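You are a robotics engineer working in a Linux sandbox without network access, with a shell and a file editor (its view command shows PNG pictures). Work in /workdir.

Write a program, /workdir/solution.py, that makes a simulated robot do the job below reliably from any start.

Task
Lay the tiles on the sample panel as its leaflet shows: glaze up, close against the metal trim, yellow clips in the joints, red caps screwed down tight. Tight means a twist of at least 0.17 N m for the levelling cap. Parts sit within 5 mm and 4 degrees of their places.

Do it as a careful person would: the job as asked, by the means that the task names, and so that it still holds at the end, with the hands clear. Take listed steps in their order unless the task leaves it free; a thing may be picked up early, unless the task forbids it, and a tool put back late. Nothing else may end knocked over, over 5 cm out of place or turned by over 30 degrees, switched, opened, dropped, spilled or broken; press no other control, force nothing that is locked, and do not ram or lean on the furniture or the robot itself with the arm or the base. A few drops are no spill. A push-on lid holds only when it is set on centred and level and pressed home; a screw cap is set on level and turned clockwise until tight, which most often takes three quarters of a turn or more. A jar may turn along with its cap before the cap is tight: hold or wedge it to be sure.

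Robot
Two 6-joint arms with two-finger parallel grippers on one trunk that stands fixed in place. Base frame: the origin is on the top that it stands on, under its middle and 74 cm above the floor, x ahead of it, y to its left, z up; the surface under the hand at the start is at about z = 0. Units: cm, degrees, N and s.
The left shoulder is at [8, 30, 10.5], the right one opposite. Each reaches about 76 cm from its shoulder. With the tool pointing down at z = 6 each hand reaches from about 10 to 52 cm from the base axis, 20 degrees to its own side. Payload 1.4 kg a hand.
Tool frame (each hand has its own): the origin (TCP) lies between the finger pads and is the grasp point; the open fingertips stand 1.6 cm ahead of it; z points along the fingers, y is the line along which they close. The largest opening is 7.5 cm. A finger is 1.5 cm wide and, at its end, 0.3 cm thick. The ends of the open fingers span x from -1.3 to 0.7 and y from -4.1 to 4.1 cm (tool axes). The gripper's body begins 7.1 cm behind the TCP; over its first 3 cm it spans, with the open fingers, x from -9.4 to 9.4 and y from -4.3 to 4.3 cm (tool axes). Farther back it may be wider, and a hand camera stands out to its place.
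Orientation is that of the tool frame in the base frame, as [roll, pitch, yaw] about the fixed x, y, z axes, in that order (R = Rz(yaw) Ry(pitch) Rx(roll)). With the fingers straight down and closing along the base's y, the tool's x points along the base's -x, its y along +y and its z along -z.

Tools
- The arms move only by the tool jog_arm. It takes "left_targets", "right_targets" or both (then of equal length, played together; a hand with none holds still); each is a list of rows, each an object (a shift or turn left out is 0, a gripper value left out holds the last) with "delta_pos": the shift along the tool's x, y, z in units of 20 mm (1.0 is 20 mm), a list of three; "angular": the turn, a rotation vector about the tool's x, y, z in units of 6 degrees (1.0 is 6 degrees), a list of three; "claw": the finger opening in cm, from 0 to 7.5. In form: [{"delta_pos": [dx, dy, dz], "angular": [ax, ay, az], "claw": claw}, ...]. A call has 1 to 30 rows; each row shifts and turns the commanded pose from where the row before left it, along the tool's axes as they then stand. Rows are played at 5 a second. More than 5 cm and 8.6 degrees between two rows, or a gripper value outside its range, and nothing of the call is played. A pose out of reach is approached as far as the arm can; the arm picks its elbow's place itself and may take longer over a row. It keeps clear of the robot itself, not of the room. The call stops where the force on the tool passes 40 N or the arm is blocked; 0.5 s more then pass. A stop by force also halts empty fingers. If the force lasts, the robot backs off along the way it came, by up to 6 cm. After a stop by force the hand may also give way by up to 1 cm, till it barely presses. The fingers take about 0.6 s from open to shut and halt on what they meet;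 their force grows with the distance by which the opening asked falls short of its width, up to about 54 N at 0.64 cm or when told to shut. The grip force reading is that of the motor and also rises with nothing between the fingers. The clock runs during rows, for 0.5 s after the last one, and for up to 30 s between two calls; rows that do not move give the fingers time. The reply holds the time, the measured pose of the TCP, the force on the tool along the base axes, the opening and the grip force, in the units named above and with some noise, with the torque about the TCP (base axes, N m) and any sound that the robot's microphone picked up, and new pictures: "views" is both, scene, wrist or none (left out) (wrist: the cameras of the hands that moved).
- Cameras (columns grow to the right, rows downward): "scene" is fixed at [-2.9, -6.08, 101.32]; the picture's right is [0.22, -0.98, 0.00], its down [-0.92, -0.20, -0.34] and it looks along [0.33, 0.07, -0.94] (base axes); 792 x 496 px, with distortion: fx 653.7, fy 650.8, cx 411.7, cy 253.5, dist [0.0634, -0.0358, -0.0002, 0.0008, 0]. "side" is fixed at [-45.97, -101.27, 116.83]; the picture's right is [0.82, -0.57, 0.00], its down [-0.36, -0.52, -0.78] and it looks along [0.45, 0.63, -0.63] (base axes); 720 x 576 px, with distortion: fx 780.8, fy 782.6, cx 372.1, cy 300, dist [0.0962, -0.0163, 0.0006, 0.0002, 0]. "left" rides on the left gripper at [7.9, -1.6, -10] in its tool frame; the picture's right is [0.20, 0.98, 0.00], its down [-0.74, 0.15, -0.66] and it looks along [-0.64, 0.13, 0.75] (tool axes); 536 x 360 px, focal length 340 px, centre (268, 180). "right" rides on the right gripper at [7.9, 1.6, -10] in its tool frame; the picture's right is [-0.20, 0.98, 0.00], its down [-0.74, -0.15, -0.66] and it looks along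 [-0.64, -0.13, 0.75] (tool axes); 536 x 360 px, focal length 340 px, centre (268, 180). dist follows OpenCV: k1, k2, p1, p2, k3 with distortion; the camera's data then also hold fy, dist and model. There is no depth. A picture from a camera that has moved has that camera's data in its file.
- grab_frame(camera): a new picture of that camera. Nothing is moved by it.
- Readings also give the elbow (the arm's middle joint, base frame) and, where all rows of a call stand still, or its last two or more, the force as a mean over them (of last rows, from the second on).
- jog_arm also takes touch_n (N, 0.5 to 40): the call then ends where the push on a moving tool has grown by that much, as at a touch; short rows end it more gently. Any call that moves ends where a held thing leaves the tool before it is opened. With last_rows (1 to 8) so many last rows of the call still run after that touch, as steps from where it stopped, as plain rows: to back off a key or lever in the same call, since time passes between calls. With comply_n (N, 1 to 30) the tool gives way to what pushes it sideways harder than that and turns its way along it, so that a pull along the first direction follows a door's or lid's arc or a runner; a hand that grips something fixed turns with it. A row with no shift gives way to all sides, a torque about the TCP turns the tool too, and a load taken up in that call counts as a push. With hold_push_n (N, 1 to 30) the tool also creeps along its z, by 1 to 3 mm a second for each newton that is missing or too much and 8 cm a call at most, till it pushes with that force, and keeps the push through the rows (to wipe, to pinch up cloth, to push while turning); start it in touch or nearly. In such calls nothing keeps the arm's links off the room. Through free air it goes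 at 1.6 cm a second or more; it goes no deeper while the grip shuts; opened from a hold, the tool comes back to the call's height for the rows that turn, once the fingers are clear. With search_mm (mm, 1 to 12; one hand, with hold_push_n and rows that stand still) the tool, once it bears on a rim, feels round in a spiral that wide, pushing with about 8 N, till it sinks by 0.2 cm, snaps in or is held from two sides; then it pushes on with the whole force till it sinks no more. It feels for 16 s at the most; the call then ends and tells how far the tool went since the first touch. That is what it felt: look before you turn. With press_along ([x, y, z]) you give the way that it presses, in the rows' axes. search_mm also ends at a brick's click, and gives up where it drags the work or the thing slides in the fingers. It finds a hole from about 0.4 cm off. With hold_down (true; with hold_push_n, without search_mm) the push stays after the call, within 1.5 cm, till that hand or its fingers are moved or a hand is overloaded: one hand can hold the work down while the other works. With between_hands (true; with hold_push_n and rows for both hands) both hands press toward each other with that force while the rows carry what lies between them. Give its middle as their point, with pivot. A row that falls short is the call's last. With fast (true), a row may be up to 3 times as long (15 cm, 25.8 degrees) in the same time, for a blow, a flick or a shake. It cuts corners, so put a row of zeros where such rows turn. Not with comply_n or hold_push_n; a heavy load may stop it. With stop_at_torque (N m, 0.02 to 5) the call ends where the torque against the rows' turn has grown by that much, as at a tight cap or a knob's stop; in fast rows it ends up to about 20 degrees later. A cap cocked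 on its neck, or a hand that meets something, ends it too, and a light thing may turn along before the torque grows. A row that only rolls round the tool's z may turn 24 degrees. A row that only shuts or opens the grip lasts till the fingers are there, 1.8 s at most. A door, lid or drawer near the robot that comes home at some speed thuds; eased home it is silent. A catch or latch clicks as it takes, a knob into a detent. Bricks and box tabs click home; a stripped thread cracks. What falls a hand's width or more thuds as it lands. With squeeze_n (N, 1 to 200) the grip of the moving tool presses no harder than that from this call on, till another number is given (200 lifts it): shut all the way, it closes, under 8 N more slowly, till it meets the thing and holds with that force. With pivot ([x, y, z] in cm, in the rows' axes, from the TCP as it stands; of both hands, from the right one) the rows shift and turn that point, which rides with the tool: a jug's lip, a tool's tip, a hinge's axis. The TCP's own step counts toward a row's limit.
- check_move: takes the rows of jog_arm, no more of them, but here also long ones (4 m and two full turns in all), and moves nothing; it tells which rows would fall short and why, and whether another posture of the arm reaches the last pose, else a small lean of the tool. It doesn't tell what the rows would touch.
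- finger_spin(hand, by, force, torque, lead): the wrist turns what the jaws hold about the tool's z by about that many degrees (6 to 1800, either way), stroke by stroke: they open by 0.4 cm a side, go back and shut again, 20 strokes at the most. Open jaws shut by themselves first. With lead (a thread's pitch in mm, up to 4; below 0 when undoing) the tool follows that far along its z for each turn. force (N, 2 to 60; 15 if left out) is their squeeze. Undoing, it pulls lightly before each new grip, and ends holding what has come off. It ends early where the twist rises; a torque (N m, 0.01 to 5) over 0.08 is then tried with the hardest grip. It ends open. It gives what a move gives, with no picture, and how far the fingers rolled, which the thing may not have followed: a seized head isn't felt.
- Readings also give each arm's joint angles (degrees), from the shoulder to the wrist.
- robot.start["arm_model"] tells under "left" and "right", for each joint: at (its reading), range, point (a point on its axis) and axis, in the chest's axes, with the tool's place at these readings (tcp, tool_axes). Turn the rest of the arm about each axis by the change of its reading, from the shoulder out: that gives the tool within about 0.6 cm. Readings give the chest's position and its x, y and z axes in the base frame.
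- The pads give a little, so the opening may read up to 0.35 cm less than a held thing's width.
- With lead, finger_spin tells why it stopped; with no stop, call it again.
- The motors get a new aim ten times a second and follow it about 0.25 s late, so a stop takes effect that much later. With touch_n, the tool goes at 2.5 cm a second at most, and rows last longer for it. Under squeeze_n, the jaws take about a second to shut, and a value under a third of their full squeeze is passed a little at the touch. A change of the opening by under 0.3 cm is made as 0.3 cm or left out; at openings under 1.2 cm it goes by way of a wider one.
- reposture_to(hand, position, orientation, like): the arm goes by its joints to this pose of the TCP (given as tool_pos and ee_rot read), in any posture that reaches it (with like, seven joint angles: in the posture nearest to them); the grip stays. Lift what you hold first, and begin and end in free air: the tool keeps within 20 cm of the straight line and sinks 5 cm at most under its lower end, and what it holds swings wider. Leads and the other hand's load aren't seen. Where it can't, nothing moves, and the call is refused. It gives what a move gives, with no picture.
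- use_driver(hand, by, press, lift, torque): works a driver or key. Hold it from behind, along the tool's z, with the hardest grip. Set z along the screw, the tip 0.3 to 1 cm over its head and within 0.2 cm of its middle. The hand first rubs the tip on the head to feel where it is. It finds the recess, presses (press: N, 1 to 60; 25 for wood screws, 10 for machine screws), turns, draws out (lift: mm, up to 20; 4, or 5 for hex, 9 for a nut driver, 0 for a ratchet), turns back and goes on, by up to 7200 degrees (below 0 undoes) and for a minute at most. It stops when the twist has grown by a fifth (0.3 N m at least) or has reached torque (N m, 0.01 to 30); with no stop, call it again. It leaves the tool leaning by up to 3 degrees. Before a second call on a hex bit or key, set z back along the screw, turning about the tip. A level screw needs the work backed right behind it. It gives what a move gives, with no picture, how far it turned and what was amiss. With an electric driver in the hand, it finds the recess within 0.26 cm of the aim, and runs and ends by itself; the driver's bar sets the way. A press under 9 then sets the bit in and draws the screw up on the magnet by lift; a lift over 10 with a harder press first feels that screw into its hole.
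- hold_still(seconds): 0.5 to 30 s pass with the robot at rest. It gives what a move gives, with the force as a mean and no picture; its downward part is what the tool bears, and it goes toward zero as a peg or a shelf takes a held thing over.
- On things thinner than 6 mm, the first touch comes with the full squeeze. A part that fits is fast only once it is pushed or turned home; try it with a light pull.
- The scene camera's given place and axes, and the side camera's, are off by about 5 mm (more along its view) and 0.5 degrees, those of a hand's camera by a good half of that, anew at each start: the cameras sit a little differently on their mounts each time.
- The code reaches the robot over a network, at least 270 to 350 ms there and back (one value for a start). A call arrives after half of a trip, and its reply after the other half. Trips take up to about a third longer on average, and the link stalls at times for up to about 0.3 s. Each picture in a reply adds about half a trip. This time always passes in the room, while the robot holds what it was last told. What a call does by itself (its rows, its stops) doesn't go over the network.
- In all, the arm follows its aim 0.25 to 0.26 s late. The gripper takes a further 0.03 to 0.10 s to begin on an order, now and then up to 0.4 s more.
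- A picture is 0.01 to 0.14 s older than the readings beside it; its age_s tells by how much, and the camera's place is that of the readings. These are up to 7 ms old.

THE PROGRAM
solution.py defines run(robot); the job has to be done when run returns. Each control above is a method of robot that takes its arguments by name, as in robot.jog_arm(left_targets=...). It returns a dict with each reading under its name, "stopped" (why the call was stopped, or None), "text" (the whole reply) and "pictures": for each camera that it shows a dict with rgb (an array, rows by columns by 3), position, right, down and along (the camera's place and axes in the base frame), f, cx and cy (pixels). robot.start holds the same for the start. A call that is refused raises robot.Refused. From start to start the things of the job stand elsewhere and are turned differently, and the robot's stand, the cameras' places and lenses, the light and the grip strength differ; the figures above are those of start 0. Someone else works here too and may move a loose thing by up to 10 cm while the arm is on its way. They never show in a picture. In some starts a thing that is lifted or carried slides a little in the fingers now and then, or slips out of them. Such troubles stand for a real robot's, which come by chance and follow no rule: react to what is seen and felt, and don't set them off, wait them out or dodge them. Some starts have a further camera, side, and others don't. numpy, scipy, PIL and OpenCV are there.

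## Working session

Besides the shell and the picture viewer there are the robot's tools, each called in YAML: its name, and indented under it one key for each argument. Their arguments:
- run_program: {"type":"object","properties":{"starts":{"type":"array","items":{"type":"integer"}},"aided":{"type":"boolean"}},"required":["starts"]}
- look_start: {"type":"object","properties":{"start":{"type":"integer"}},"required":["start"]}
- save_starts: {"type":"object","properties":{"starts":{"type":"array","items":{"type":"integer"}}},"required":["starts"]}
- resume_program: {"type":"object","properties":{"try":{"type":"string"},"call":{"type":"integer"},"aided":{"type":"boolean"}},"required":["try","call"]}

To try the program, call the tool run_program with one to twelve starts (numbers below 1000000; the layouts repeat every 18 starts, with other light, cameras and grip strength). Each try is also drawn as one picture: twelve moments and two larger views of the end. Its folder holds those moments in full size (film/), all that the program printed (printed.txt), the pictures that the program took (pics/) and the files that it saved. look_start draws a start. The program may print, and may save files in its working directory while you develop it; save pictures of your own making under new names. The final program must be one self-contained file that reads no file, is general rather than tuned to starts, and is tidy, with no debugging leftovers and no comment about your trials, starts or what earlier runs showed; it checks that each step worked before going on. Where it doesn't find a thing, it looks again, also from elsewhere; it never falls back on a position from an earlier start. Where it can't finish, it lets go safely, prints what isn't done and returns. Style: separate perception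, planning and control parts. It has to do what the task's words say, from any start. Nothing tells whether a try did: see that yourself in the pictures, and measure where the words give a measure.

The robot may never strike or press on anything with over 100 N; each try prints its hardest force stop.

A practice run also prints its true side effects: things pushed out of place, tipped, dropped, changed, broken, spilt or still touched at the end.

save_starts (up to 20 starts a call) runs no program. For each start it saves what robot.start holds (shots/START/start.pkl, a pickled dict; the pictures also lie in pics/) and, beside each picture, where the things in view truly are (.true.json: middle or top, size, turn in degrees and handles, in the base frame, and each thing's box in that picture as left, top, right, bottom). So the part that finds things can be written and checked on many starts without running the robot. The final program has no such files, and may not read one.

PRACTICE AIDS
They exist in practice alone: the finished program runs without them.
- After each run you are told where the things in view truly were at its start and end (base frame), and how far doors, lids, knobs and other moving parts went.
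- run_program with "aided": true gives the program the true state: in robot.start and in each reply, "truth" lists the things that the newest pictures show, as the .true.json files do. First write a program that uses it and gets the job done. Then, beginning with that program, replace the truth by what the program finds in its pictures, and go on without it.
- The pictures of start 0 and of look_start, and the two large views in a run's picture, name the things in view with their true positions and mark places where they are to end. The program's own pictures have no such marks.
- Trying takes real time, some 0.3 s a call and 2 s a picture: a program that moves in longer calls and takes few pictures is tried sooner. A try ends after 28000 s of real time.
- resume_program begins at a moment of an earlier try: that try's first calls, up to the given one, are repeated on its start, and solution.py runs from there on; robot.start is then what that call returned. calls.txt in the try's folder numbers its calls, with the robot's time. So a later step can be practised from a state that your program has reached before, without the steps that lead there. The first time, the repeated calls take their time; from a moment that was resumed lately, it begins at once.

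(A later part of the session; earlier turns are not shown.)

```bash
cd /workdir; cat src/35_finders.py
```

```text
# ======================================================================================
# Perception: finding things without a close guess
# ======================================================================================

def camera_mount(views):
    """Where a hand's camera sits in the tool's frame, from its views of the fingers.
    The views' pose is the camera's nominal place."""
    start = search_edges(views[-1], finger_edges, np.eye(4), step_grid(*[(0.8, 0.08)] * 3, None, None, None), span=2)
    fit = fit_edges(views, finger_edges, np.eye(4), spread(0.25, 0.25 * DEG), start=start,
                    reaches=(5, 4, 3, 2, 2), noise=0.6)
    return inv(fit.pose) @ views[-1].pose if fit.share > 0.6 else None


def search_panel(view, pose, covered):
    """The panel's pose in a hand's view when the guess is centimetres and degrees off. The
    ribs' vanishing point gives their direction, and their pattern the place across them."""
    camera, light = inv(pose) @ view.pose, view.channel("bright")
    rays = view.rays(view.pixel_grid()) @ view.pose[:3, :3]

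    def on_ribs():
        ways = rays @ camera[:3, :3].T
        spots = camera[:3, 3] + ways * (RIB_TOP - camera[2, 3]) / np.minimum(ways[..., 2:], -1e-3)
        return ((spots[..., :2] > (-17.2, -33)) & (spots[..., :2] < (-1, 2))).all(2) & (view.free > 0) & ~covered

    smooth = cv2.GaussianBlur(light, (0, 0), 1)
    across, down = cv2.Sobel(smooth, cv2.CV_32F, 1, 0) / 8, cv2.Sobel(smooth, cv2.CV_32F, 0, 1) / 8
    xx, xy, yy = (cv2.GaussianBlur(image, (0, 0), 2.5) for image in (across * across, across * down, down * down))
    lined = on_ribs() & (np.hypot(xx - yy, 2 * xy) > np.maximum(1e-4, 0.8 * (xx + yy)))
    if lined.sum() < 1500:
        return None
    slant = 0.5 * np.arctan2(2 * xy, xx - yy)[lined]
    planes = unit(np.cross(rays[lined], np.c_[-np.sin(slant), np.cos(slant), 0 * slant]))
    direction = camera[0, :3]
    for width in (0.1, 0.07, 0.04, 0.02, 0.02, 0.01, 0.01):
        weights = 1 / (1 + (planes @ direction / width) ** 2) ** 2
        least = np.linalg.eigh((planes * weights[:, None]).T @ planes)[1][:, 0]
        direction = least * np.sign(least @ direction)
    pivot = apply(camera, 12.7 * EZ)
    camera = turn_about(pivot, turn_onto(camera[:3, :3] @ direction, EX)) @ camera

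    def bearing_bin(y, depth):
        return np.clip((np.arctan2(y, depth) + 1.6) * 1000, 0, 3199).astype(int)

    ribbed = on_ribs()
    ways = rays[ribbed] @ camera[:3, :3].T
    bins = bearing_bin(ways[:, 1], -ways[:, 2])
    counts = gaussian_filter1d(np.bincount(bins, minlength=3200).astype(float), 1.5)
    profile = gaussian_filter1d(np.bincount(bins, light[ribbed], 3200), 1.5) / np.maximum(counts, 1e-6)
    lines = np.r_[RIBS, np.add.outer(LANES, (-0.7, 0, 0.7)).ravel()] + np.array([0, -0.5, 0.5])[:, None] * RIB_PITCH
    shifts = step_grid(None, (3.2, 0.08), (1.6, 0.12), None, None, None)[:, :3]
    choices = []
    for roll in np.arange(-7, 7.1, 0.5) * DEG:
        turned = turn_about(pivot, rotation(roll * EX)) @ camera
        eyes = (turned[:3, 3] + shifts)[:, None, None]
        bins = np.clip(bearing_bin(lines - eyes[..., 1], eyes[..., 2] - RIB_TOP) - round(roll * 1000), 0, 3199)
        seen, rises = (counts[bins] > 3).all(1), profile[bins[:, :1]] - profile[bins[:, 1:]]
        score = ((np.clip(rises.min(1), -0.1, 0.1) * seen)[:, :len(RIBS)].sum(1)
                 - (np.clip(np.abs(rises).sum(1), 0, 0.1) * seen)[:, len(RIBS):].sum(1))
        choices.append((score.max(), shifted(turned, shifts[score.argmax()])))
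    return view.pose @ inv(max(choices, key=lambda choice: choice[0])[1])


def slide_scores(view, pose, slides, blockers):
    """How well the ribs' ends and the rims across the ribs show with the panel slid along its ribs."""
    light, eye, score = view.channel("bright"), view.pose[:3, 3], np.zeros(len(slides))
    for end, inward in zip(RIB_ENDS, (0.25, -0.25)):
        inside_out, beside = end + np.array([inward, -inward]), np.array([0, -0.5, 0.5]) * RIB_PITCH
        points = np.stack(np.broadcast_arrays(inside_out[:, None, None], RIBS + beside[:, None], RIB_TOP), -1)
        pixels = view.project(apply(pose, points + slides[:, None, None, None, None] * EX))
        values = sample(light, pixels)
        ridges = np.clip((values[:, :, :1] - values[:, :, 1:]).min(2), 0, 0.1)
        shown = (sample(view.free, pixels) > 0.99).all((1, 2)) & ~hidden(eye, apply(pose, points[0, 0]), blockers)
        score += 10 * ((ridges[:, 0] - ridges[:, 1]) * shown).sum(1)
    rims = apply(pose, CROSS_RIMS[~hidden(eye, apply(pose, CROSS_RIMS + (-0.02, 0, 0.02)), blockers)])
    if len(rims):
        normals = edge_axes(view, rims, pose[:3, 1])[2]
        pixels = view.project(rims + slides[:, None, None] * pose[:3, 0])
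        first, second = pixels + 1.3 * normals, pixels - 1.3 * normals
        shown = sample(view.free, first) * sample(view.free, second) > 0.99
        score += 4 * (np.minimum(np.abs(sample(light, first) - sample(light, second)), 0.12) * shown).sum(1)
    return gaussian_filter1d(score, 1.5)


def resting_turns(kind):
    """The ways in which a clip or a cap may stand, lean or lie."""
    headings = np.arange(0, 360, 15) * DEG
    leans = [rotation(22 * DEG * np.array([np.cos(a), np.sin(a), 0])) for a in headings[::3]]
    if kind is CAP:
        return ([np.eye(3), rotation(np.pi * EX)] + leans
                + [rotation(a * EZ) @ rotation(tilt * DEG * EX) for a in headings for tilt in (60, 102)])
    return ([rotation(a * EZ) @ lean for a in headings[:12] for lean in [np.eye(3)] + leans]
            + [rotation(a * EZ) @ rotation(lying * DEG) for a in headings for lying in (100 * EX, 113 * EY)])


def resting_pose(kind, turn, middle, level):
    """The pose with that turn whose middle is over a point and whose lowest point is at a level."""
    return make_pose(np.r_[(middle - turn @ kind.middle)[:2], level - (kind.corners @ turn[2]).min()], turn)


def colour_mask(view, kind):
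    mask = (view.channel(kind.colour) * view.free > 0.5).astype(np.uint8)
    return cv2.morphologyEx(mask, cv2.MORPH_CLOSE, np.ones((3, 3), np.uint8)) > 0


def silhouette(view, kind, pose, margin=0):
    return view.cover([apply(pose, piece) for piece in kind.pieces], margin) & (view.free > 0)


def overlap(first, second):
    return (first & second).sum() / max((first | second).sum(), 1)


def centre_of(mask):
    moments = cv2.moments(mask.astype(np.uint8), True)
    return np.array([moments["m10"], moments["m01"]]) / max(moments["m00"], 1) + 0.5


def blobs(view, mask, height):
    """The mask's patches as (a pixel of it, its place at that height, the area that it covers there)."""
    count, labels, stats, centres = cv2.connectedComponentsWithStats(mask.astype(np.uint8))
    for label in np.flatnonzero(stats[:, cv2.CC_STAT_AREA] >= 30):
        if label:
            place = view.on_level(centres[label] + 0.5, height)
            depth = (place - view.pose[:3, 3]) @ view.pose[:3, 2]
            slant = depth / norm(place - view.pose[:3, 3])
            area = stats[label, cv2.CC_STAT_AREA] * (depth / view.focal[0]) ** 2 * slant
            yield labels == label, place, area


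def fit_blob(view, kind, patch, level, blockers):
    """The pose in which a clip or a cap best explains a patch of its colour, and how well."""
    height = level + kind.middle[2]
    middle = view.on_level(centre_of(patch), height)
    piece = view.around(middle, 4.2)
    if piece is None:
        return None, 0.0
    left, top = np.round(view.centre - piece.centre).astype(int)
    patch = patch[top:, left:][:piece.free.shape[0], :piece.free.shape[1]]
    guesses = []
    for turn in resting_turns(kind):
        pose = resting_pose(kind, turn, middle, level)
        for _ in range(2):
            shape = silhouette(piece, kind, pose)
            if shape.any():
                pose = shifted(pose, middle - piece.on_level(centre_of(shape), height))
        guesses.append((overlap(silhouette(piece, kind, pose), patch), pose))
    guesses.sort(key=lambda guess: -guess[0])
    fits = [fit_part(piece, kind, pose, spread((1, 1, 0.6), 15 * DEG), blockers, reach=9) for _, pose in guesses[:6]]
    scores = [overlap(silhouette(piece, kind, fit.pose), patch) + 0.3 * fit.share for fit in fits]
    return fits[int(np.argmax(scores))], max(scores) / 1.3


class TopView:
    """A level plane of the bench as the scene camera sees it, drawn from straight above."""

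    STEP, SIZE, MIDDLE = 0.25, 560, np.array([30.0, 5.0])

    def __init__(self, view, height):
        cells = np.moveaxis(np.indices((self.SIZE, self.SIZE)), 0, -1)
        self.places = self.MIDDLE + (cells - (self.SIZE - 1) / 2) * self.STEP
        self.pixels = view.project(np.dstack([self.places, np.full(cells.shape[:2], height)]))
        self.height = height

    def mean(self, image, size, offset=(0, 0)):
        """At each cell, the mean over a rectangle that lies at an offset from it."""
        rows, columns = np.maximum(1, np.round(np.array(size) / self.STEP)).astype(int) | 1
        return np.roll(cv2.blur(image, (columns, rows)), -np.round(np.array(offset) / self.STEP).astype(int), (0, 1))

    def best(self, images, score, yaws):
        """For each cell the best score over the yaws, and that yaw. score takes the images,
        turned so that a thing with the yaw lies along their axes."""
        flat = [sample(image, self.pixels) for image in images]
        middle, size = ((self.SIZE - 1) / 2,) * 2, (self.SIZE,) * 2
        scores = []
        for yaw in yaws:
            turn = cv2.getRotationMatrix2D(middle, -yaw / DEG, 1)
            turned = score(*(cv2.warpAffine(image, turn, size) for image in flat))
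            scores.append(cv2.warpAffine(turned, turn, size, flags=cv2.INTER_LINEAR | cv2.WARP_INVERSE_MAP))
        return np.max(scores, 0), np.asarray(yaws)[np.argmax(scores, 0)]

    def sides(self, image, free, size, limits):
        """For a rectangle at each cell, how much the image rises inward across each of its four sides."""
        rises = []
        for axis in (0, 1):
            rise = np.clip(np.roll(image, 2, axis) - np.roll(image, -2, axis), -limits[1], limits[1])
            rise *= np.roll(free, 2, axis) * np.roll(free, -2, axis) > 0.99
            length = np.roll((0, 0.9 * size[1 - axis]), axis)
            for sign in (1, -1):
                offset = np.roll((sign * size[axis] / 2, 0), axis)
                rises.append(self.mean(np.clip(sign * rise, *limits), length, offset))
        return np.array(rises)

    def pose_at(self, score, yaws, level):
        cell = np.unravel_index(score.argmax(), score.shape)
        return flat_pose(np.r_[self.places[cell], level], yaws[cell]), score[cell]


def find_panel(view):
    """The panel's pose in the scene picture: a grey, ribbed rectangle on the wooden board."""
    top, size = TopView(view, SLAB_TOP), (PANEL_HIGH - PANEL_LOW)[:2]

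    def score(grey, light, free):
        slopes = [np.minimum(np.abs(np.roll(light, 1, axis) - light), 0.08) * (free > 0.99) for axis in (0, 1)]
        return top.sides(grey, free, size, (-0.1, 0.3)).mean(0) + 6 * top.mean(slopes[1] - slopes[0], size - 2)

    images = view.log[..., 2] - view.log[..., 0], view.channel("bright"), view.free
    middle, quality = top.pose_at(*top.best(images, score, np.arange(-40, 40.1, 1.25) * DEG), 0.0)
    return middle @ make_pose(-PANEL_MIDDLE * (1, 1, 0)), quality


def find_tiles(view, kind, allowed):
    """Poses of this colour's tiles in the scene picture, best first. allowed tells where to look."""
    top = TopView(view, RACK_TOP + TILE[2])
    tint = view.channel("green")

    def score(colour, green, free):
        rises = top.sides(colour, free, TILE, (-0.1, 0.35))
        inside = top.mean(green, 0.7 * TILE[:2])
        return (rises.min(0) + rises.mean(0)) / 2 * ((inside > 0.12) == (kind is GREEN))

    scores, yaws = top.best((view.channel(kind.colour), tint, view.free), score, np.arange(-90, 90, 3) * DEG)
    scores *= allowed(top.places)
    while True:
        pose, quality = top.pose_at(scores, yaws, RACK_TOP)
        if quality < 0.17:
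            return
        yield pose
        scores *= (np.abs((top.places - pose[:2, 3]) @ pose[:2, :2]) > (3.5, 9)).any(2)
```

```bash
cd /workdir; cat src/30_vision.py src/20_kit.py
```

```text
# ======================================================================================
# Perception: pictures, edges and model fits
# ======================================================================================

def sample(image, pixels):
    """The image's values at any array of pixel positions; zero outside of it."""
    flat = pixels.reshape(-1, 2).astype(np.float32) - 0.5
    count = len(flat)
    flat = np.vstack([flat, np.zeros((1000 - count % 1000, 2), np.float32)]).reshape(-1, 1000, 2)
    values = cv2.remap(image, np.clip(flat, -9, 9999), None, cv2.INTER_LINEAR)
    return values.reshape((-1,) + image.shape[2:])[:count].reshape(pixels.shape[:-1] + image.shape[2:])


def ramp(values, low, high):
    return np.clip((values - low) / (high - low), 0, 1).astype(np.float32)


class View:
    """One picture, its camera's pose, and the part of it that the gripper leaves free."""

    def __init__(self, picture, opening=None):
        self.opening = opening
        self.rgb = cv2.GaussianBlur(np.asarray(picture["rgb"], np.float32), (0, 0), 0.6)
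        self.focal = np.array([picture["f"], picture.get("fy", picture["f"])])
        self.centre = np.array([picture["cx"], picture["cy"]])
        self.distortion = np.array(picture.get("dist", np.zeros(5)), float)
        axes = np.array([picture["right"], picture["down"], picture["along"]])
        self.pose = make_pose(picture["position"], squared_up(axes.T))
        self.free = np.ones(self.rgb.shape[:2], np.float32)
        self.log = np.log(self.rgb + 8)
        self.channels = {"bright": np.log(self.rgb.mean(2) + 8)}

    def channel(self, name):
        """An image that is high where things have that colour."""
        if name not in self.channels:
            red, green, blue = self.log[..., 0], self.log[..., 1], self.log[..., 2]
            if name == "yellow":
                value = (ramp(green - blue - 1.3 * np.maximum(red - green, 0.15), 0.12, 0.55)
                         * ramp(red - green, -0.15, 0))
            elif name == "red":
                value = ramp(red - green, 0.45, 0.85) * ramp(green - blue, 0.55, 0.35)
            elif name == "green":
                value = green - red
            else:
                value = blue - 1.5 * np.maximum(green - red + 0.02, 0)
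            self.channels[name] = value
        return self.channels[name]

    def project(self, points):
        local = (np.asarray(points, float) - self.pose[:3, 3]) @ self.pose[:3, :3]
        flat = local[..., :2] / np.maximum(local[..., 2:], 0.05)
        if self.distortion.any():
            square = np.minimum((flat ** 2).sum(-1, keepdims=True), 1.5)
            flat = flat * (1 + self.distortion[0] * square + self.distortion[1] * square ** 2)
        return flat * self.focal + self.centre

    def rays(self, pixels):
        seen = flat = (np.asarray(pixels, float) - self.centre) / self.focal
        for _ in range(4 if self.distortion.any() else 0):
            square = (flat ** 2).sum(-1, keepdims=True)
            flat = seen / (1 + self.distortion[0] * square + self.distortion[1] * square ** 2)
        return np.concatenate([flat, np.ones_like(flat[..., :1])], -1) @ self.pose[:3, :3].T

    def on_level(self, pixels, height):
        """Where the pixels' rays meet a level plane."""
        rays = self.rays(pixels)
        return self.pose[:3, 3] + rays * (height - self.pose[2, 3]) / np.minimum(rays[..., 2:], -1e-3)

    def pixel_grid(self):
        rows, columns = np.indices(self.free.shape)
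        return np.dstack([columns, rows]) + 0.5

    def cover(self, pieces, margin=0):
        """The mask of what these convex pieces cover."""
        mask = np.zeros(self.free.shape, np.uint8)
        for piece in pieces:
            pixels = np.clip(self.project(piece) - 0.5, -3000, 3000)
            cv2.fillConvexPoly(mask, cv2.convexHull(np.round(pixels * 8).astype(np.int32)), 1, shift=3)
        if margin:
            mask = cv2.dilate(mask, cv2.getStructuringElement(cv2.MORPH_ELLIPSE, (2 * margin + 1,) * 2))
        return mask > 0

    def mask_gripper(self, tool):
        self.free[self.cover([apply(tool, piece) for piece in finger_pieces(self.opening)], 3)] = 0
        rays = self.rays(self.pixel_grid()) @ tool[:3, :3]
        self.free[np.arctan2(-rays[..., 0], rays[..., 2]) > 58 * DEG] = 0

    def around(self, point, radius):
        """The piece of this view that holds a ball; None if the ball is out of the picture."""
        pixels = self.project(point + box((-radius,) * 3, (radius,) * 3))
        left, top = np.clip(pixels.min(0), 0, None).astype(int)
        right, bottom = np.minimum(pixels.max(0), self.free.shape[::-1]).astype(int)
        if min(right - left, bottom - top) < 8:
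            return None
        piece = copy.copy(self)
        piece.rgb, piece.log, piece.free = (image[top:bottom, left:right] for image in (self.rgb, self.log, self.free))
        piece.channels = {name: image[top:bottom, left:right] for name, image in self.channels.items()}
        piece.centre = self.centre - (left, top)
        return piece

    def shows(self, points):
        return sample(self.free, self.project(points)) > 0.99


def hidden(eye, points, boxes):
    """Which points lie behind or in one of the boxes, each a pose with two corners."""
    behind = np.zeros(len(points), bool)
    for pose, low, high in boxes:
        back = inv(pose)
        start = apply(back, eye)
        way = apply(back, points) - start
        way[np.abs(way) < 1e-9] = 1e-9
        first, second = (np.asarray(low) - start) / way, (np.asarray(high) - start) / way
        enter, leave = np.minimum(first, second).max(1), np.maximum(first, second).min(1)
        behind |= (enter < leave) & (enter < 0.998) & (leave > 0)
    return behind


def outline(view, pose, pieces, spacing=4.0):
    """Points on the outline of a body made of convex pieces, with the body to their left."""
    pixels = [view.project(apply(pose, piece)) for piece in pieces]
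    hulls = [cv2.convexHull(p.astype(np.float32), clockwise=True, returnPoints=False).ravel() for p in pixels]
    points, directions = [], []
    for i, (piece, seen, hull) in enumerate(zip(pieces, pixels, hulls)):
        following = np.roll(hull, -1)
        ends = np.r_[0, np.cumsum(norm(seen[following] - seen[hull], axis=1))]
        marks = np.arange(spacing / 2, ends[-1], max(spacing, ends[-1] / 200))
        side = np.searchsorted(ends, marks) - 1
        share = ((marks - ends[side]) / (ends[side + 1] - ends[side]))[:, None]
        first, second = piece[hull[side]], piece[following[side]]
        here = first + share * (second - first)
        way = unit(seen[following[side]] - seen[hull[side]])
        outside = view.project(apply(pose, here)) + 1.5 * way[:, ::-1] * (-1, 1)
        keep = np.ones(len(here), bool)
        for j, (other, other_hull) in enumerate(zip(pixels, hulls)):
            if j != i:
                corners = other[other_hull]
                way, offsets = np.roll(corners, -1, 0) - corners, outside[:, None] - corners
                keep &= (offsets[..., 0] * way[:, 1] - offsets[..., 1] * way[:, 0]).min(1) < 0
        points.append(here[keep])
        directions.append(unit(second - first)[keep])
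    return np.vstack(points), np.vstack(directions)


def edge_axes(view, points, directions):
    """The pixels of points on edges, with the edges' tangents and their normals to the left."""
    pixels = view.project(points)
    tangent = unit(view.project(points + 0.01 * directions) - pixels)
    return pixels, tangent, tangent[:, ::-1] * (1, -1)


def find_edges(view, points, directions, cue, reach):
    """Seeks an edge across each point, within reach pixels. The cue's channel rises to the
    left of the direction; "any" takes every change of colour. Gives which points could be
    looked at, which of them have an edge, the edges' pixels, and their normals."""
    pixels, tangent, normal = edge_axes(view, points, directions)
    offsets = np.arange(-np.ceil(reach) - 1.5, np.ceil(reach) + 1.6, 0.5)
    grid = (pixels[:, None, None] + offsets[:, None, None] * normal[:, None, None]
            + np.array([-1.2, 0, 1.2])[:, None] * tangent[:, None, None])
    free = (sample(view.free, grid) > 0.99).all(2)
    free = free[:, 2:] & free[:, :-2]
    offsets = offsets[1:-1]
    looked = free[:, np.abs(offsets) <= 1.5].all(1)
    colours = sample(view.rgb, grid).mean(2)
    change = norm(colours[:, 2:] - colours[:, :-2], axis=2)
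    if cue == "any":
        strength, least = change / (colours[:, 1:-1].mean(2) + 8), 0.035
    else:
        profile = sample(view.channel(cue), grid).mean(2)
        strength, least = profile[:, 2:] - profile[:, :-2], 0.08 if cue in ("yellow", "red") else 0.018
    strength = strength * free
    rows, last = np.arange(len(points)), len(offsets) - 2
    best = np.clip((strength * np.exp(-0.5 * (offsets / reach) ** 2)).argmax(1), 1, last)
    found = looked & (strength[rows, best] > least)
    if cue in ("bright", "white", "green"):
        level = colours[..., 1] - colours[..., 0] if cue == "green" else np.exp(profile)
        change = level[:, 2:] - level[:, :-2]
    for _ in range(3):
        before, here, after = (change[rows, best + k] for k in (-1, 0, 1))
        best = np.clip(best + (after > np.maximum(here, before)) - (before > np.maximum(here, after)), 1, last)
    before, here, after = (change[rows, best + k] for k in (-1, 0, 1))
    found &= (here >= before) & (here >= after) & free[rows, best]
    distance = offsets[best] + np.clip(0.25 * (before - after) / np.minimum(before - 2 * here + after, -1e-9), -1, 1)
    return looked, found, pixels + distance[:, None] * normal, normal


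class Fit:
    """A fitted pose with its covariance, and how many of the edges looked for agree with it."""

    def __init__(self, pose, covariance, agreed, looked):
        self.pose, self.covariance, self.agreed, self.looked = pose, covariance, agreed, looked
        self.share, self.merit = agreed / max(looked, 1), 3 * agreed - 2 * looked


def fit_edges(views, edges, prior, covariance, blockers=(), start=None, reaches=(6, 4, 3, 2, 2), noise=1.0):
    """Fits a body's pose to the views. edges(view, pose) lists its (points, directions, cue)."""
    pose = prior if start is None else start
    stiffness = information = inv(covariance)
    agreed = looked = 0
    for reach in reaches:
        matches, looked = [], 0
        for view in views:
            for points, directions, cue in edges(view, pose):
                placed = apply(pose, points)
                keep = view.shows(placed) & ~hidden(view.pose[:3, 3], placed, blockers)
                if keep.any():
                    seen, found, pixels, normals = find_edges(
                        view, placed[keep], directions[keep] @ pose[:3, :3].T, cue, reach)
                    matches.append((view, points[keep][found], pixels[found], normals[found]))
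                    looked += seen.sum()
        for _ in range(3):
            information, pull, agreed = stiffness.copy(), stiffness @ step_between(pose, prior), 0
            for view, points, pixels, normals in matches:
                placed = apply(pose, points)
                here = view.project(placed)
                errors = ((pixels - here) * normals).sum(1)
                slope = np.stack([((view.project(placed + 1e-3 * axis) - here) * normals).sum(1) / 1e-3
                                  for axis in np.eye(3)], 1)
                jacobian = np.hstack([slope, np.cross(placed - pose[:3, 3], slope)])
                weights = 1 / (1 + (errors / (0.35 * max(reach, 2 * noise))) ** 2) ** 1.5 / noise ** 2
                information += jacobian.T @ (jacobian * weights[:, None])
                pull += jacobian.T @ (weights * errors)
                agreed += (np.abs(errors) < 0.9 * max(1.0, noise)).sum()
            pose = nudged(pose, np.linalg.solve(information, pull))
    return Fit(pose, inv(information), int(agreed), int(looked))


def step_grid(*ranges):
    """All steps whose six components come from these (largest, spacing) pairs; None keeps one at 0."""
    values = [np.arange(-round(r[0] / r[1]), round(r[0] / r[1]) + 1) * r[1] if r else [0.0] for r in ranges]
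    return np.stack(np.meshgrid(*values), -1).reshape(-1, 6)


def search_edges(view, edges, pose, steps, blockers=(), span=2.5):
    """The pose, one of these steps away, with the most contrast across the body's edges."""
    score = -1e-3 * norm(steps, axis=1)
    for points, directions, cue in edges(view, pose):
        placed = apply(pose, points)
        keep = ~hidden(view.pose[:3, 3], placed, blockers)
        if cue == "any" or not keep.any():
            continue
        normal = edge_axes(view, placed[keep], directions[keep] @ pose[:3, :3].T)[2]
        pixels = view.project(placed[keep] + steps[:, None, :3] + np.cross(steps[:, None, 3:], placed[keep] - pose[:3, 3]))
        inner, outer = pixels + span * normal, pixels - span * normal
        contrast = np.clip(sample(view.channel(cue), inner) - sample(view.channel(cue), outer), -0.1, 0.3)
        score += (contrast * (sample(view.free, inner) * sample(view.free, outer) > 0.99)).sum(1)
    return nudged(pose, steps[score.argmax()])


def joined(segments):
    points, directions = zip(*(along(*segment) for segment in segments))
    return np.vstack(points), np.vstack(directions)


def circle_edge(radius, height, count):
    points = ring(radius, height, count)
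    return points, unit(np.cross(EZ, points * (1, 1, 0)))


def rib_segments():
    half = RIB_WIDTH / 2
    for y in RIBS:
        yield (-17.9, y - half, RIB_TOP), (-0.5, y - half, RIB_TOP), 14
        yield (-0.5, y + half, RIB_TOP), (-17.9, y + half, RIB_TOP), 14
        yield (RIB_ENDS[0], y + 0.1, RIB_TOP), (RIB_ENDS[0], y - 0.1, RIB_TOP), 1
        yield (RIB_ENDS[1], y - 0.1, RIB_TOP), (RIB_ENDS[1], y + 0.1, RIB_TOP), 1


RIB_EDGES = joined(rib_segments())
RIM_EDGES = joined([
    ((0, -0.5, TRIM_TOP), (0, -31, TRIM_TOP), 40), ((1, 0.5, TRIM_TOP), (1, -31, TRIM_TOP), 40),
    ((-0.5, 0, TRIM_TOP), (-17.6, 0, TRIM_TOP), 25), ((0.5, 1, TRIM_TOP), (-17.6, 1, TRIM_TOP), 25),
    ((PANEL_LOW[0], 0.5, SLAB_TOP), (PANEL_LOW[0], -31.3, SLAB_TOP), 40),
    ((-18.2, PANEL_LOW[1], SLAB_TOP), (0.5, PANEL_LOW[1], SLAB_TOP), 25),
    ((-18.07, 0.2, TRIM_TOP), (-18.07, 0.8, TRIM_TOP), 2), ((0.2, -31.42, TRIM_TOP), (0.8, -31.42, TRIM_TOP), 2)])
CROSS_RIMS = joined([((x, -0.5, z), (x, -31, z), 40) for x, z in (
    (0, TRIM_TOP), (1, TRIM_TOP), (0, SLAB_TOP), (PANEL_LOW[0], SLAB_TOP), (PANEL_LOW[0], BOARD_TOP))])[0]


def panel_edges(view, pose):
    points, directions = RIB_EDGES
    placed = apply(pose, points)
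    pixels, _, normal = edge_axes(view, placed, directions @ pose[:3, :3].T)
    across = view.project(placed + RIB_WIDTH * np.cross(EZ, directions) @ pose[:3, :3].T) - pixels
    wide = np.abs((across * normal).sum(1)) > 2.8
    return [(points[wide], directions[wide], "bright"), (*RIM_EDGES, "any")]


def tile_edges(view, pose, colour, blockers):
    """The rim of the glaze: on a side that the camera faces, where it meets the brown body."""
    eye, edges = view.pose[:3, 3], []
    corners = np.array([(1, -1, 0), (1, 1, 0), (-1, 1, 0), (-1, -1, 0)]) * TILE / 2
    for first, second, count in zip(corners, np.roll(corners, -1, 0), (44, 16, 44, 16)):
        points, directions = along(first + 0.03 * (second - first), second + 0.03 * (first - second), count)
        outward = np.cross(directions[0], EZ)
        top, seam = points + TILE[2] * EZ - GLAZE_ROUNDING * outward, points + GLAZE_START * EZ
        facing = unit(apply(inv(pose), eye) - top) @ outward > (0.1 if colour == "green" else 0.45)
        open_side = ~hidden(eye, apply(pose, seam + 0.7 * outward), blockers) & facing
        edges.append((top[~open_side], directions[~open_side], colour))
        edges.append((seam[open_side], directions[open_side], "green"))
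    return edges


def part_edges(kind, blockers=()):
    """A part's edges. The flat top of a cap does not look red in the hand's shadow."""
    def edges(view, pose):
        if kind.shape == "tile":
            return tile_edges(view, pose, kind.colour, blockers)
        points, directions = outline(view, pose, kind.pieces, 3.0)
        if kind is CLIP or unit(view.pose[:3, 3] - apply(pose, CAP_HEIGHT * EZ)) @ pose[:3, 2] < 0.35:
            return [(points, directions, kind.colour)]
        top, (bore, around) = points[:, 2] > CAP_HEIGHT - 0.01, circle_edge(BORE_RADIUS, CAP_HEIGHT, 20)
        return [(points[~top], directions[~top], "red"), (points[top], directions[top], "any"), (bore, -around, "bright")]
    return edges


def fit_part(view, kind, prior, covariance, blockers=(), start=None, reach=7, noise=0.0):
    return fit_edges([view], part_edges(kind, blockers), prior, covariance, blockers, start,
                     [*range(reach, 2, -2), 3, 2.5], max(noise, kind.edge_noise))


def finger_edges(view, _):
    segments = []
    for side in (1, -1):
        corners = (FINGER_OUTLINE + view.opening / 2 * EY) * (1, side, 1)
        for first, second, count, trim in zip(corners, corners[1:], (16, 6, 1, 10, 12), (0.08, 0.15, 0.3, 0.1, 0.1)):
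            ends = first + trim * (second - first), second + trim * (first - second)
            segments.append((*ends[::side], count))
    return [(*joined(segments), "bright")]


# ======================================================================================
# The kit, the leaflet and the gripper
# ======================================================================================

# The panel's frame: origin under the inner corner of the trim, at the height of the bench,
# x towards the far trim and y towards the left trim.
BOARD_TOP, RACK_TOP, SLAB_TOP, RIB_TOP, TRIM_TOP = 0.9, 1.7, 3.13, 3.43, 4.4
PANEL_LOW, PANEL_HIGH = np.array([-18.6, -31.75, BOARD_TOP]), np.array([1.3, 1.25, SLAB_TOP])
PANEL_MIDDLE = np.r_[(PANEL_LOW + PANEL_HIGH)[:2] / 2, RIB_TOP]
BOARD = np.array([-27.7, -57.25, 0]), np.array([2.3, 26.75, BOARD_TOP])
RACKS, RACK_PLACES = (12.25, -42.75), (-1.1, -9.3, -17.5)
RAILS = [(np.array([-20.5, y - 0.6, 0]), np.array([1.8, y + 0.6, RACK_TOP])) for y in np.add.outer(RACKS, (-5, 5)).ravel()]
TRIMS = (((0, -31.42, SLAB_TOP), (1, 1, TRIM_TOP)), ((-18.07, 0, SLAB_TOP), (1, 1, TRIM_TOP)))
RIB_ENDS, RIB_WIDTH, RIB_PITCH = (-18.07, -0.08), 0.36, 0.75
RIBS = np.concatenate([np.linspace(*group) for group in (
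    (-0.28, -3.09, 5), (-6.08, -9.10, 5), (-12.08, -18.40, 8), (-21.39, -24.40, 5), (-27.40, -31.04, 6))])
LANES = (-4.6, -10.6, -19.9, -25.9)

# Each part's frame has its origin in the middle of its underside, with z up.
TILE = np.array([5.0, 15.0, 0.9])
GLAZE_START, GLAZE_ROUNDING = 0.58, 0.05
TILE_TOP = RIB_TOP + TILE[2]
FOOT = np.array([3.6, 2.4, 0.15])
STEM = np.array([0.2, 1.0, 4.0])
CAP_HEIGHT, SKIRT_RADIUS, SKIRT_RIM, NECK_RADIUS, NECK_START, BORE_RADIUS = 3.0, 1.88, 0.3, 1.25, 1.5, 0.62
STEM_TOP = SLAB_TOP + STEM[2]
THREAD_START, THREAD_PITCH = 5.2, 0.3
JOINT, TRIM_GAP = 0.3, 0.03


def standing(size):
    return np.array([-size[0] / 2, -size[1] / 2, 0]), np.array([size[0] / 2, size[1] / 2, size[2]])


class Kind:
    """A sort of part: its colour, its convex pieces, and the boxes that hide what is behind it."""

    def __init__(self, name, shape, colour, pieces, boxes):
        self.name, self.shape, self.colour, self.pieces, self.boxes = name, shape, colour, pieces, boxes
        self.corners = np.vstack(pieces)
        self.count, self.edge_noise = (3, 2.0) if shape == "tile" else (4, 1.2)
        self.middle = np.array([0, 0, 0.4 * self.corners[:, 2].max()])


GREEN, WHITE = (Kind(f"{colour} tile", "tile", colour, [box(*standing(TILE))], [standing(TILE)])
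                for colour in ("green", "white"))
CLIP = Kind("clip", "clip", "yellow", [box(*standing(FOOT)), box(*standing(STEM))], [standing(FOOT), standing(STEM)])
CAP = Kind("cap", "cap", "red",
           [np.vstack([ring(SKIRT_RADIUS, 0), ring(SKIRT_RADIUS, SKIRT_RIM), ring(NECK_RADIUS, NECK_START)]),
            np.vstack([ring(NECK_RADIUS, NECK_START), ring(NECK_RADIUS, CAP_HEIGHT)])],
           [standing((3.6, 3.6, 1.0)), standing((2.5, 2.5, CAP_HEIGHT))])
KINDS = (GREEN, WHITE, CLIP, CAP)


def footprint(kind):
    """Points spread under a standing part."""
    reach = kind.corners.max(0)
    return np.array([(x, y, 0) for x in np.linspace(-reach[0], reach[0], 5)
                     for y in np.linspace(-reach[1], reach[1], 15 if kind.shape == "tile" else 5)])


class Slot:
    """The place of one part on the panel."""

    def __init__(self, kind, row, column, position, under=None):
        self.kind, self.row, self.column, self.pose = kind, row, column, make_pose(position)
        self.under, self.part, self.done = under, None, False

    def take_in(self, part):
        self.part, part.slot = part, self

    def clear(self):
        self.part.slot, self.part, self.done = None, None, False

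    def beneath(self):
        return [] if self.under is None else [self.under.part]

    def __str__(self):
        return f"{self.kind.name} of row {self.row + 1}, {HANDS[self.column]}"


def leaflet():
    """The slots in the leaflet's order: chequered rows from the far trim on, each followed
    by the two clips of its joint, and last a cap for each clip."""
    slots, caps = [], []
    for row in range(3):
        x = -TRIM_GAP - TILE[0] / 2 - row * (TILE[0] + JOINT)
        for column in range(2):
            y = -TRIM_GAP - TILE[1] / 2 - column * (TILE[1] + JOINT)
            slots.append(Slot((GREEN, WHITE)[(row + column) % 2], row, column, (x, y, RIB_TOP)))
        for column in range(2 if row < 2 else 0):
            joint = x - (TILE[0] + JOINT) / 2, LANES[2 * column + row]
            slots.append(Slot(CLIP, row, column, (*joint, SLAB_TOP)))
            caps.append(Slot(CAP, row, column, (*joint, TILE_TOP), under=slots[-1]))
    return slots + caps


# A finger in the tool's frame, y counted outward from its pad: the corners of its outline
# as the hand's camera sees it, and its sections as (z, least x, thickness there, greatest thickness).
FINGERTIP, BLADE, WIDEST = 1.5, 0.66, 7.5
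FINGER_OUTLINE = np.array([(-3.74, 0.15, -2.13), (-0.62, -0.01, 1.40), (0.65, 0.02, 1.50),
                           (0.65, 0.29, 1.50), (0.66, 0.77, -1.21), (0.64, 2.07, -4.26)])
FINGER_SECTIONS = ((FINGERTIP, -0.62, 0.3, 0.3), (-1.2, -2.95, 0.5, 0.8), (-2.2, -3.85, 0.6, 1.2),
                   (-5.0, -7.4, 1.8, 2.45), (-7.1, -9.4, 2.6, 2.6))
PALM = (-9.4, -4.3, -10.1), (0.7, 4.3, -7.1)
CAMERA_BODY = (6.5, -3.2, -12.6), (9.6, 3.2, -9.0)


def finger_pieces(opening):
    """The convex pieces of both fingers."""
    sections = [np.array([(BLADE, 0, z), (BLADE, thick, z), (back, thin, z), (back, 0, z)]) + opening / 2 * EY
                for z, back, thin, thick in FINGER_SECTIONS]
    return [np.vstack(pair) * (1, side, 1) for side in (1, -1) for pair in zip(sections, sections[1:])]
```

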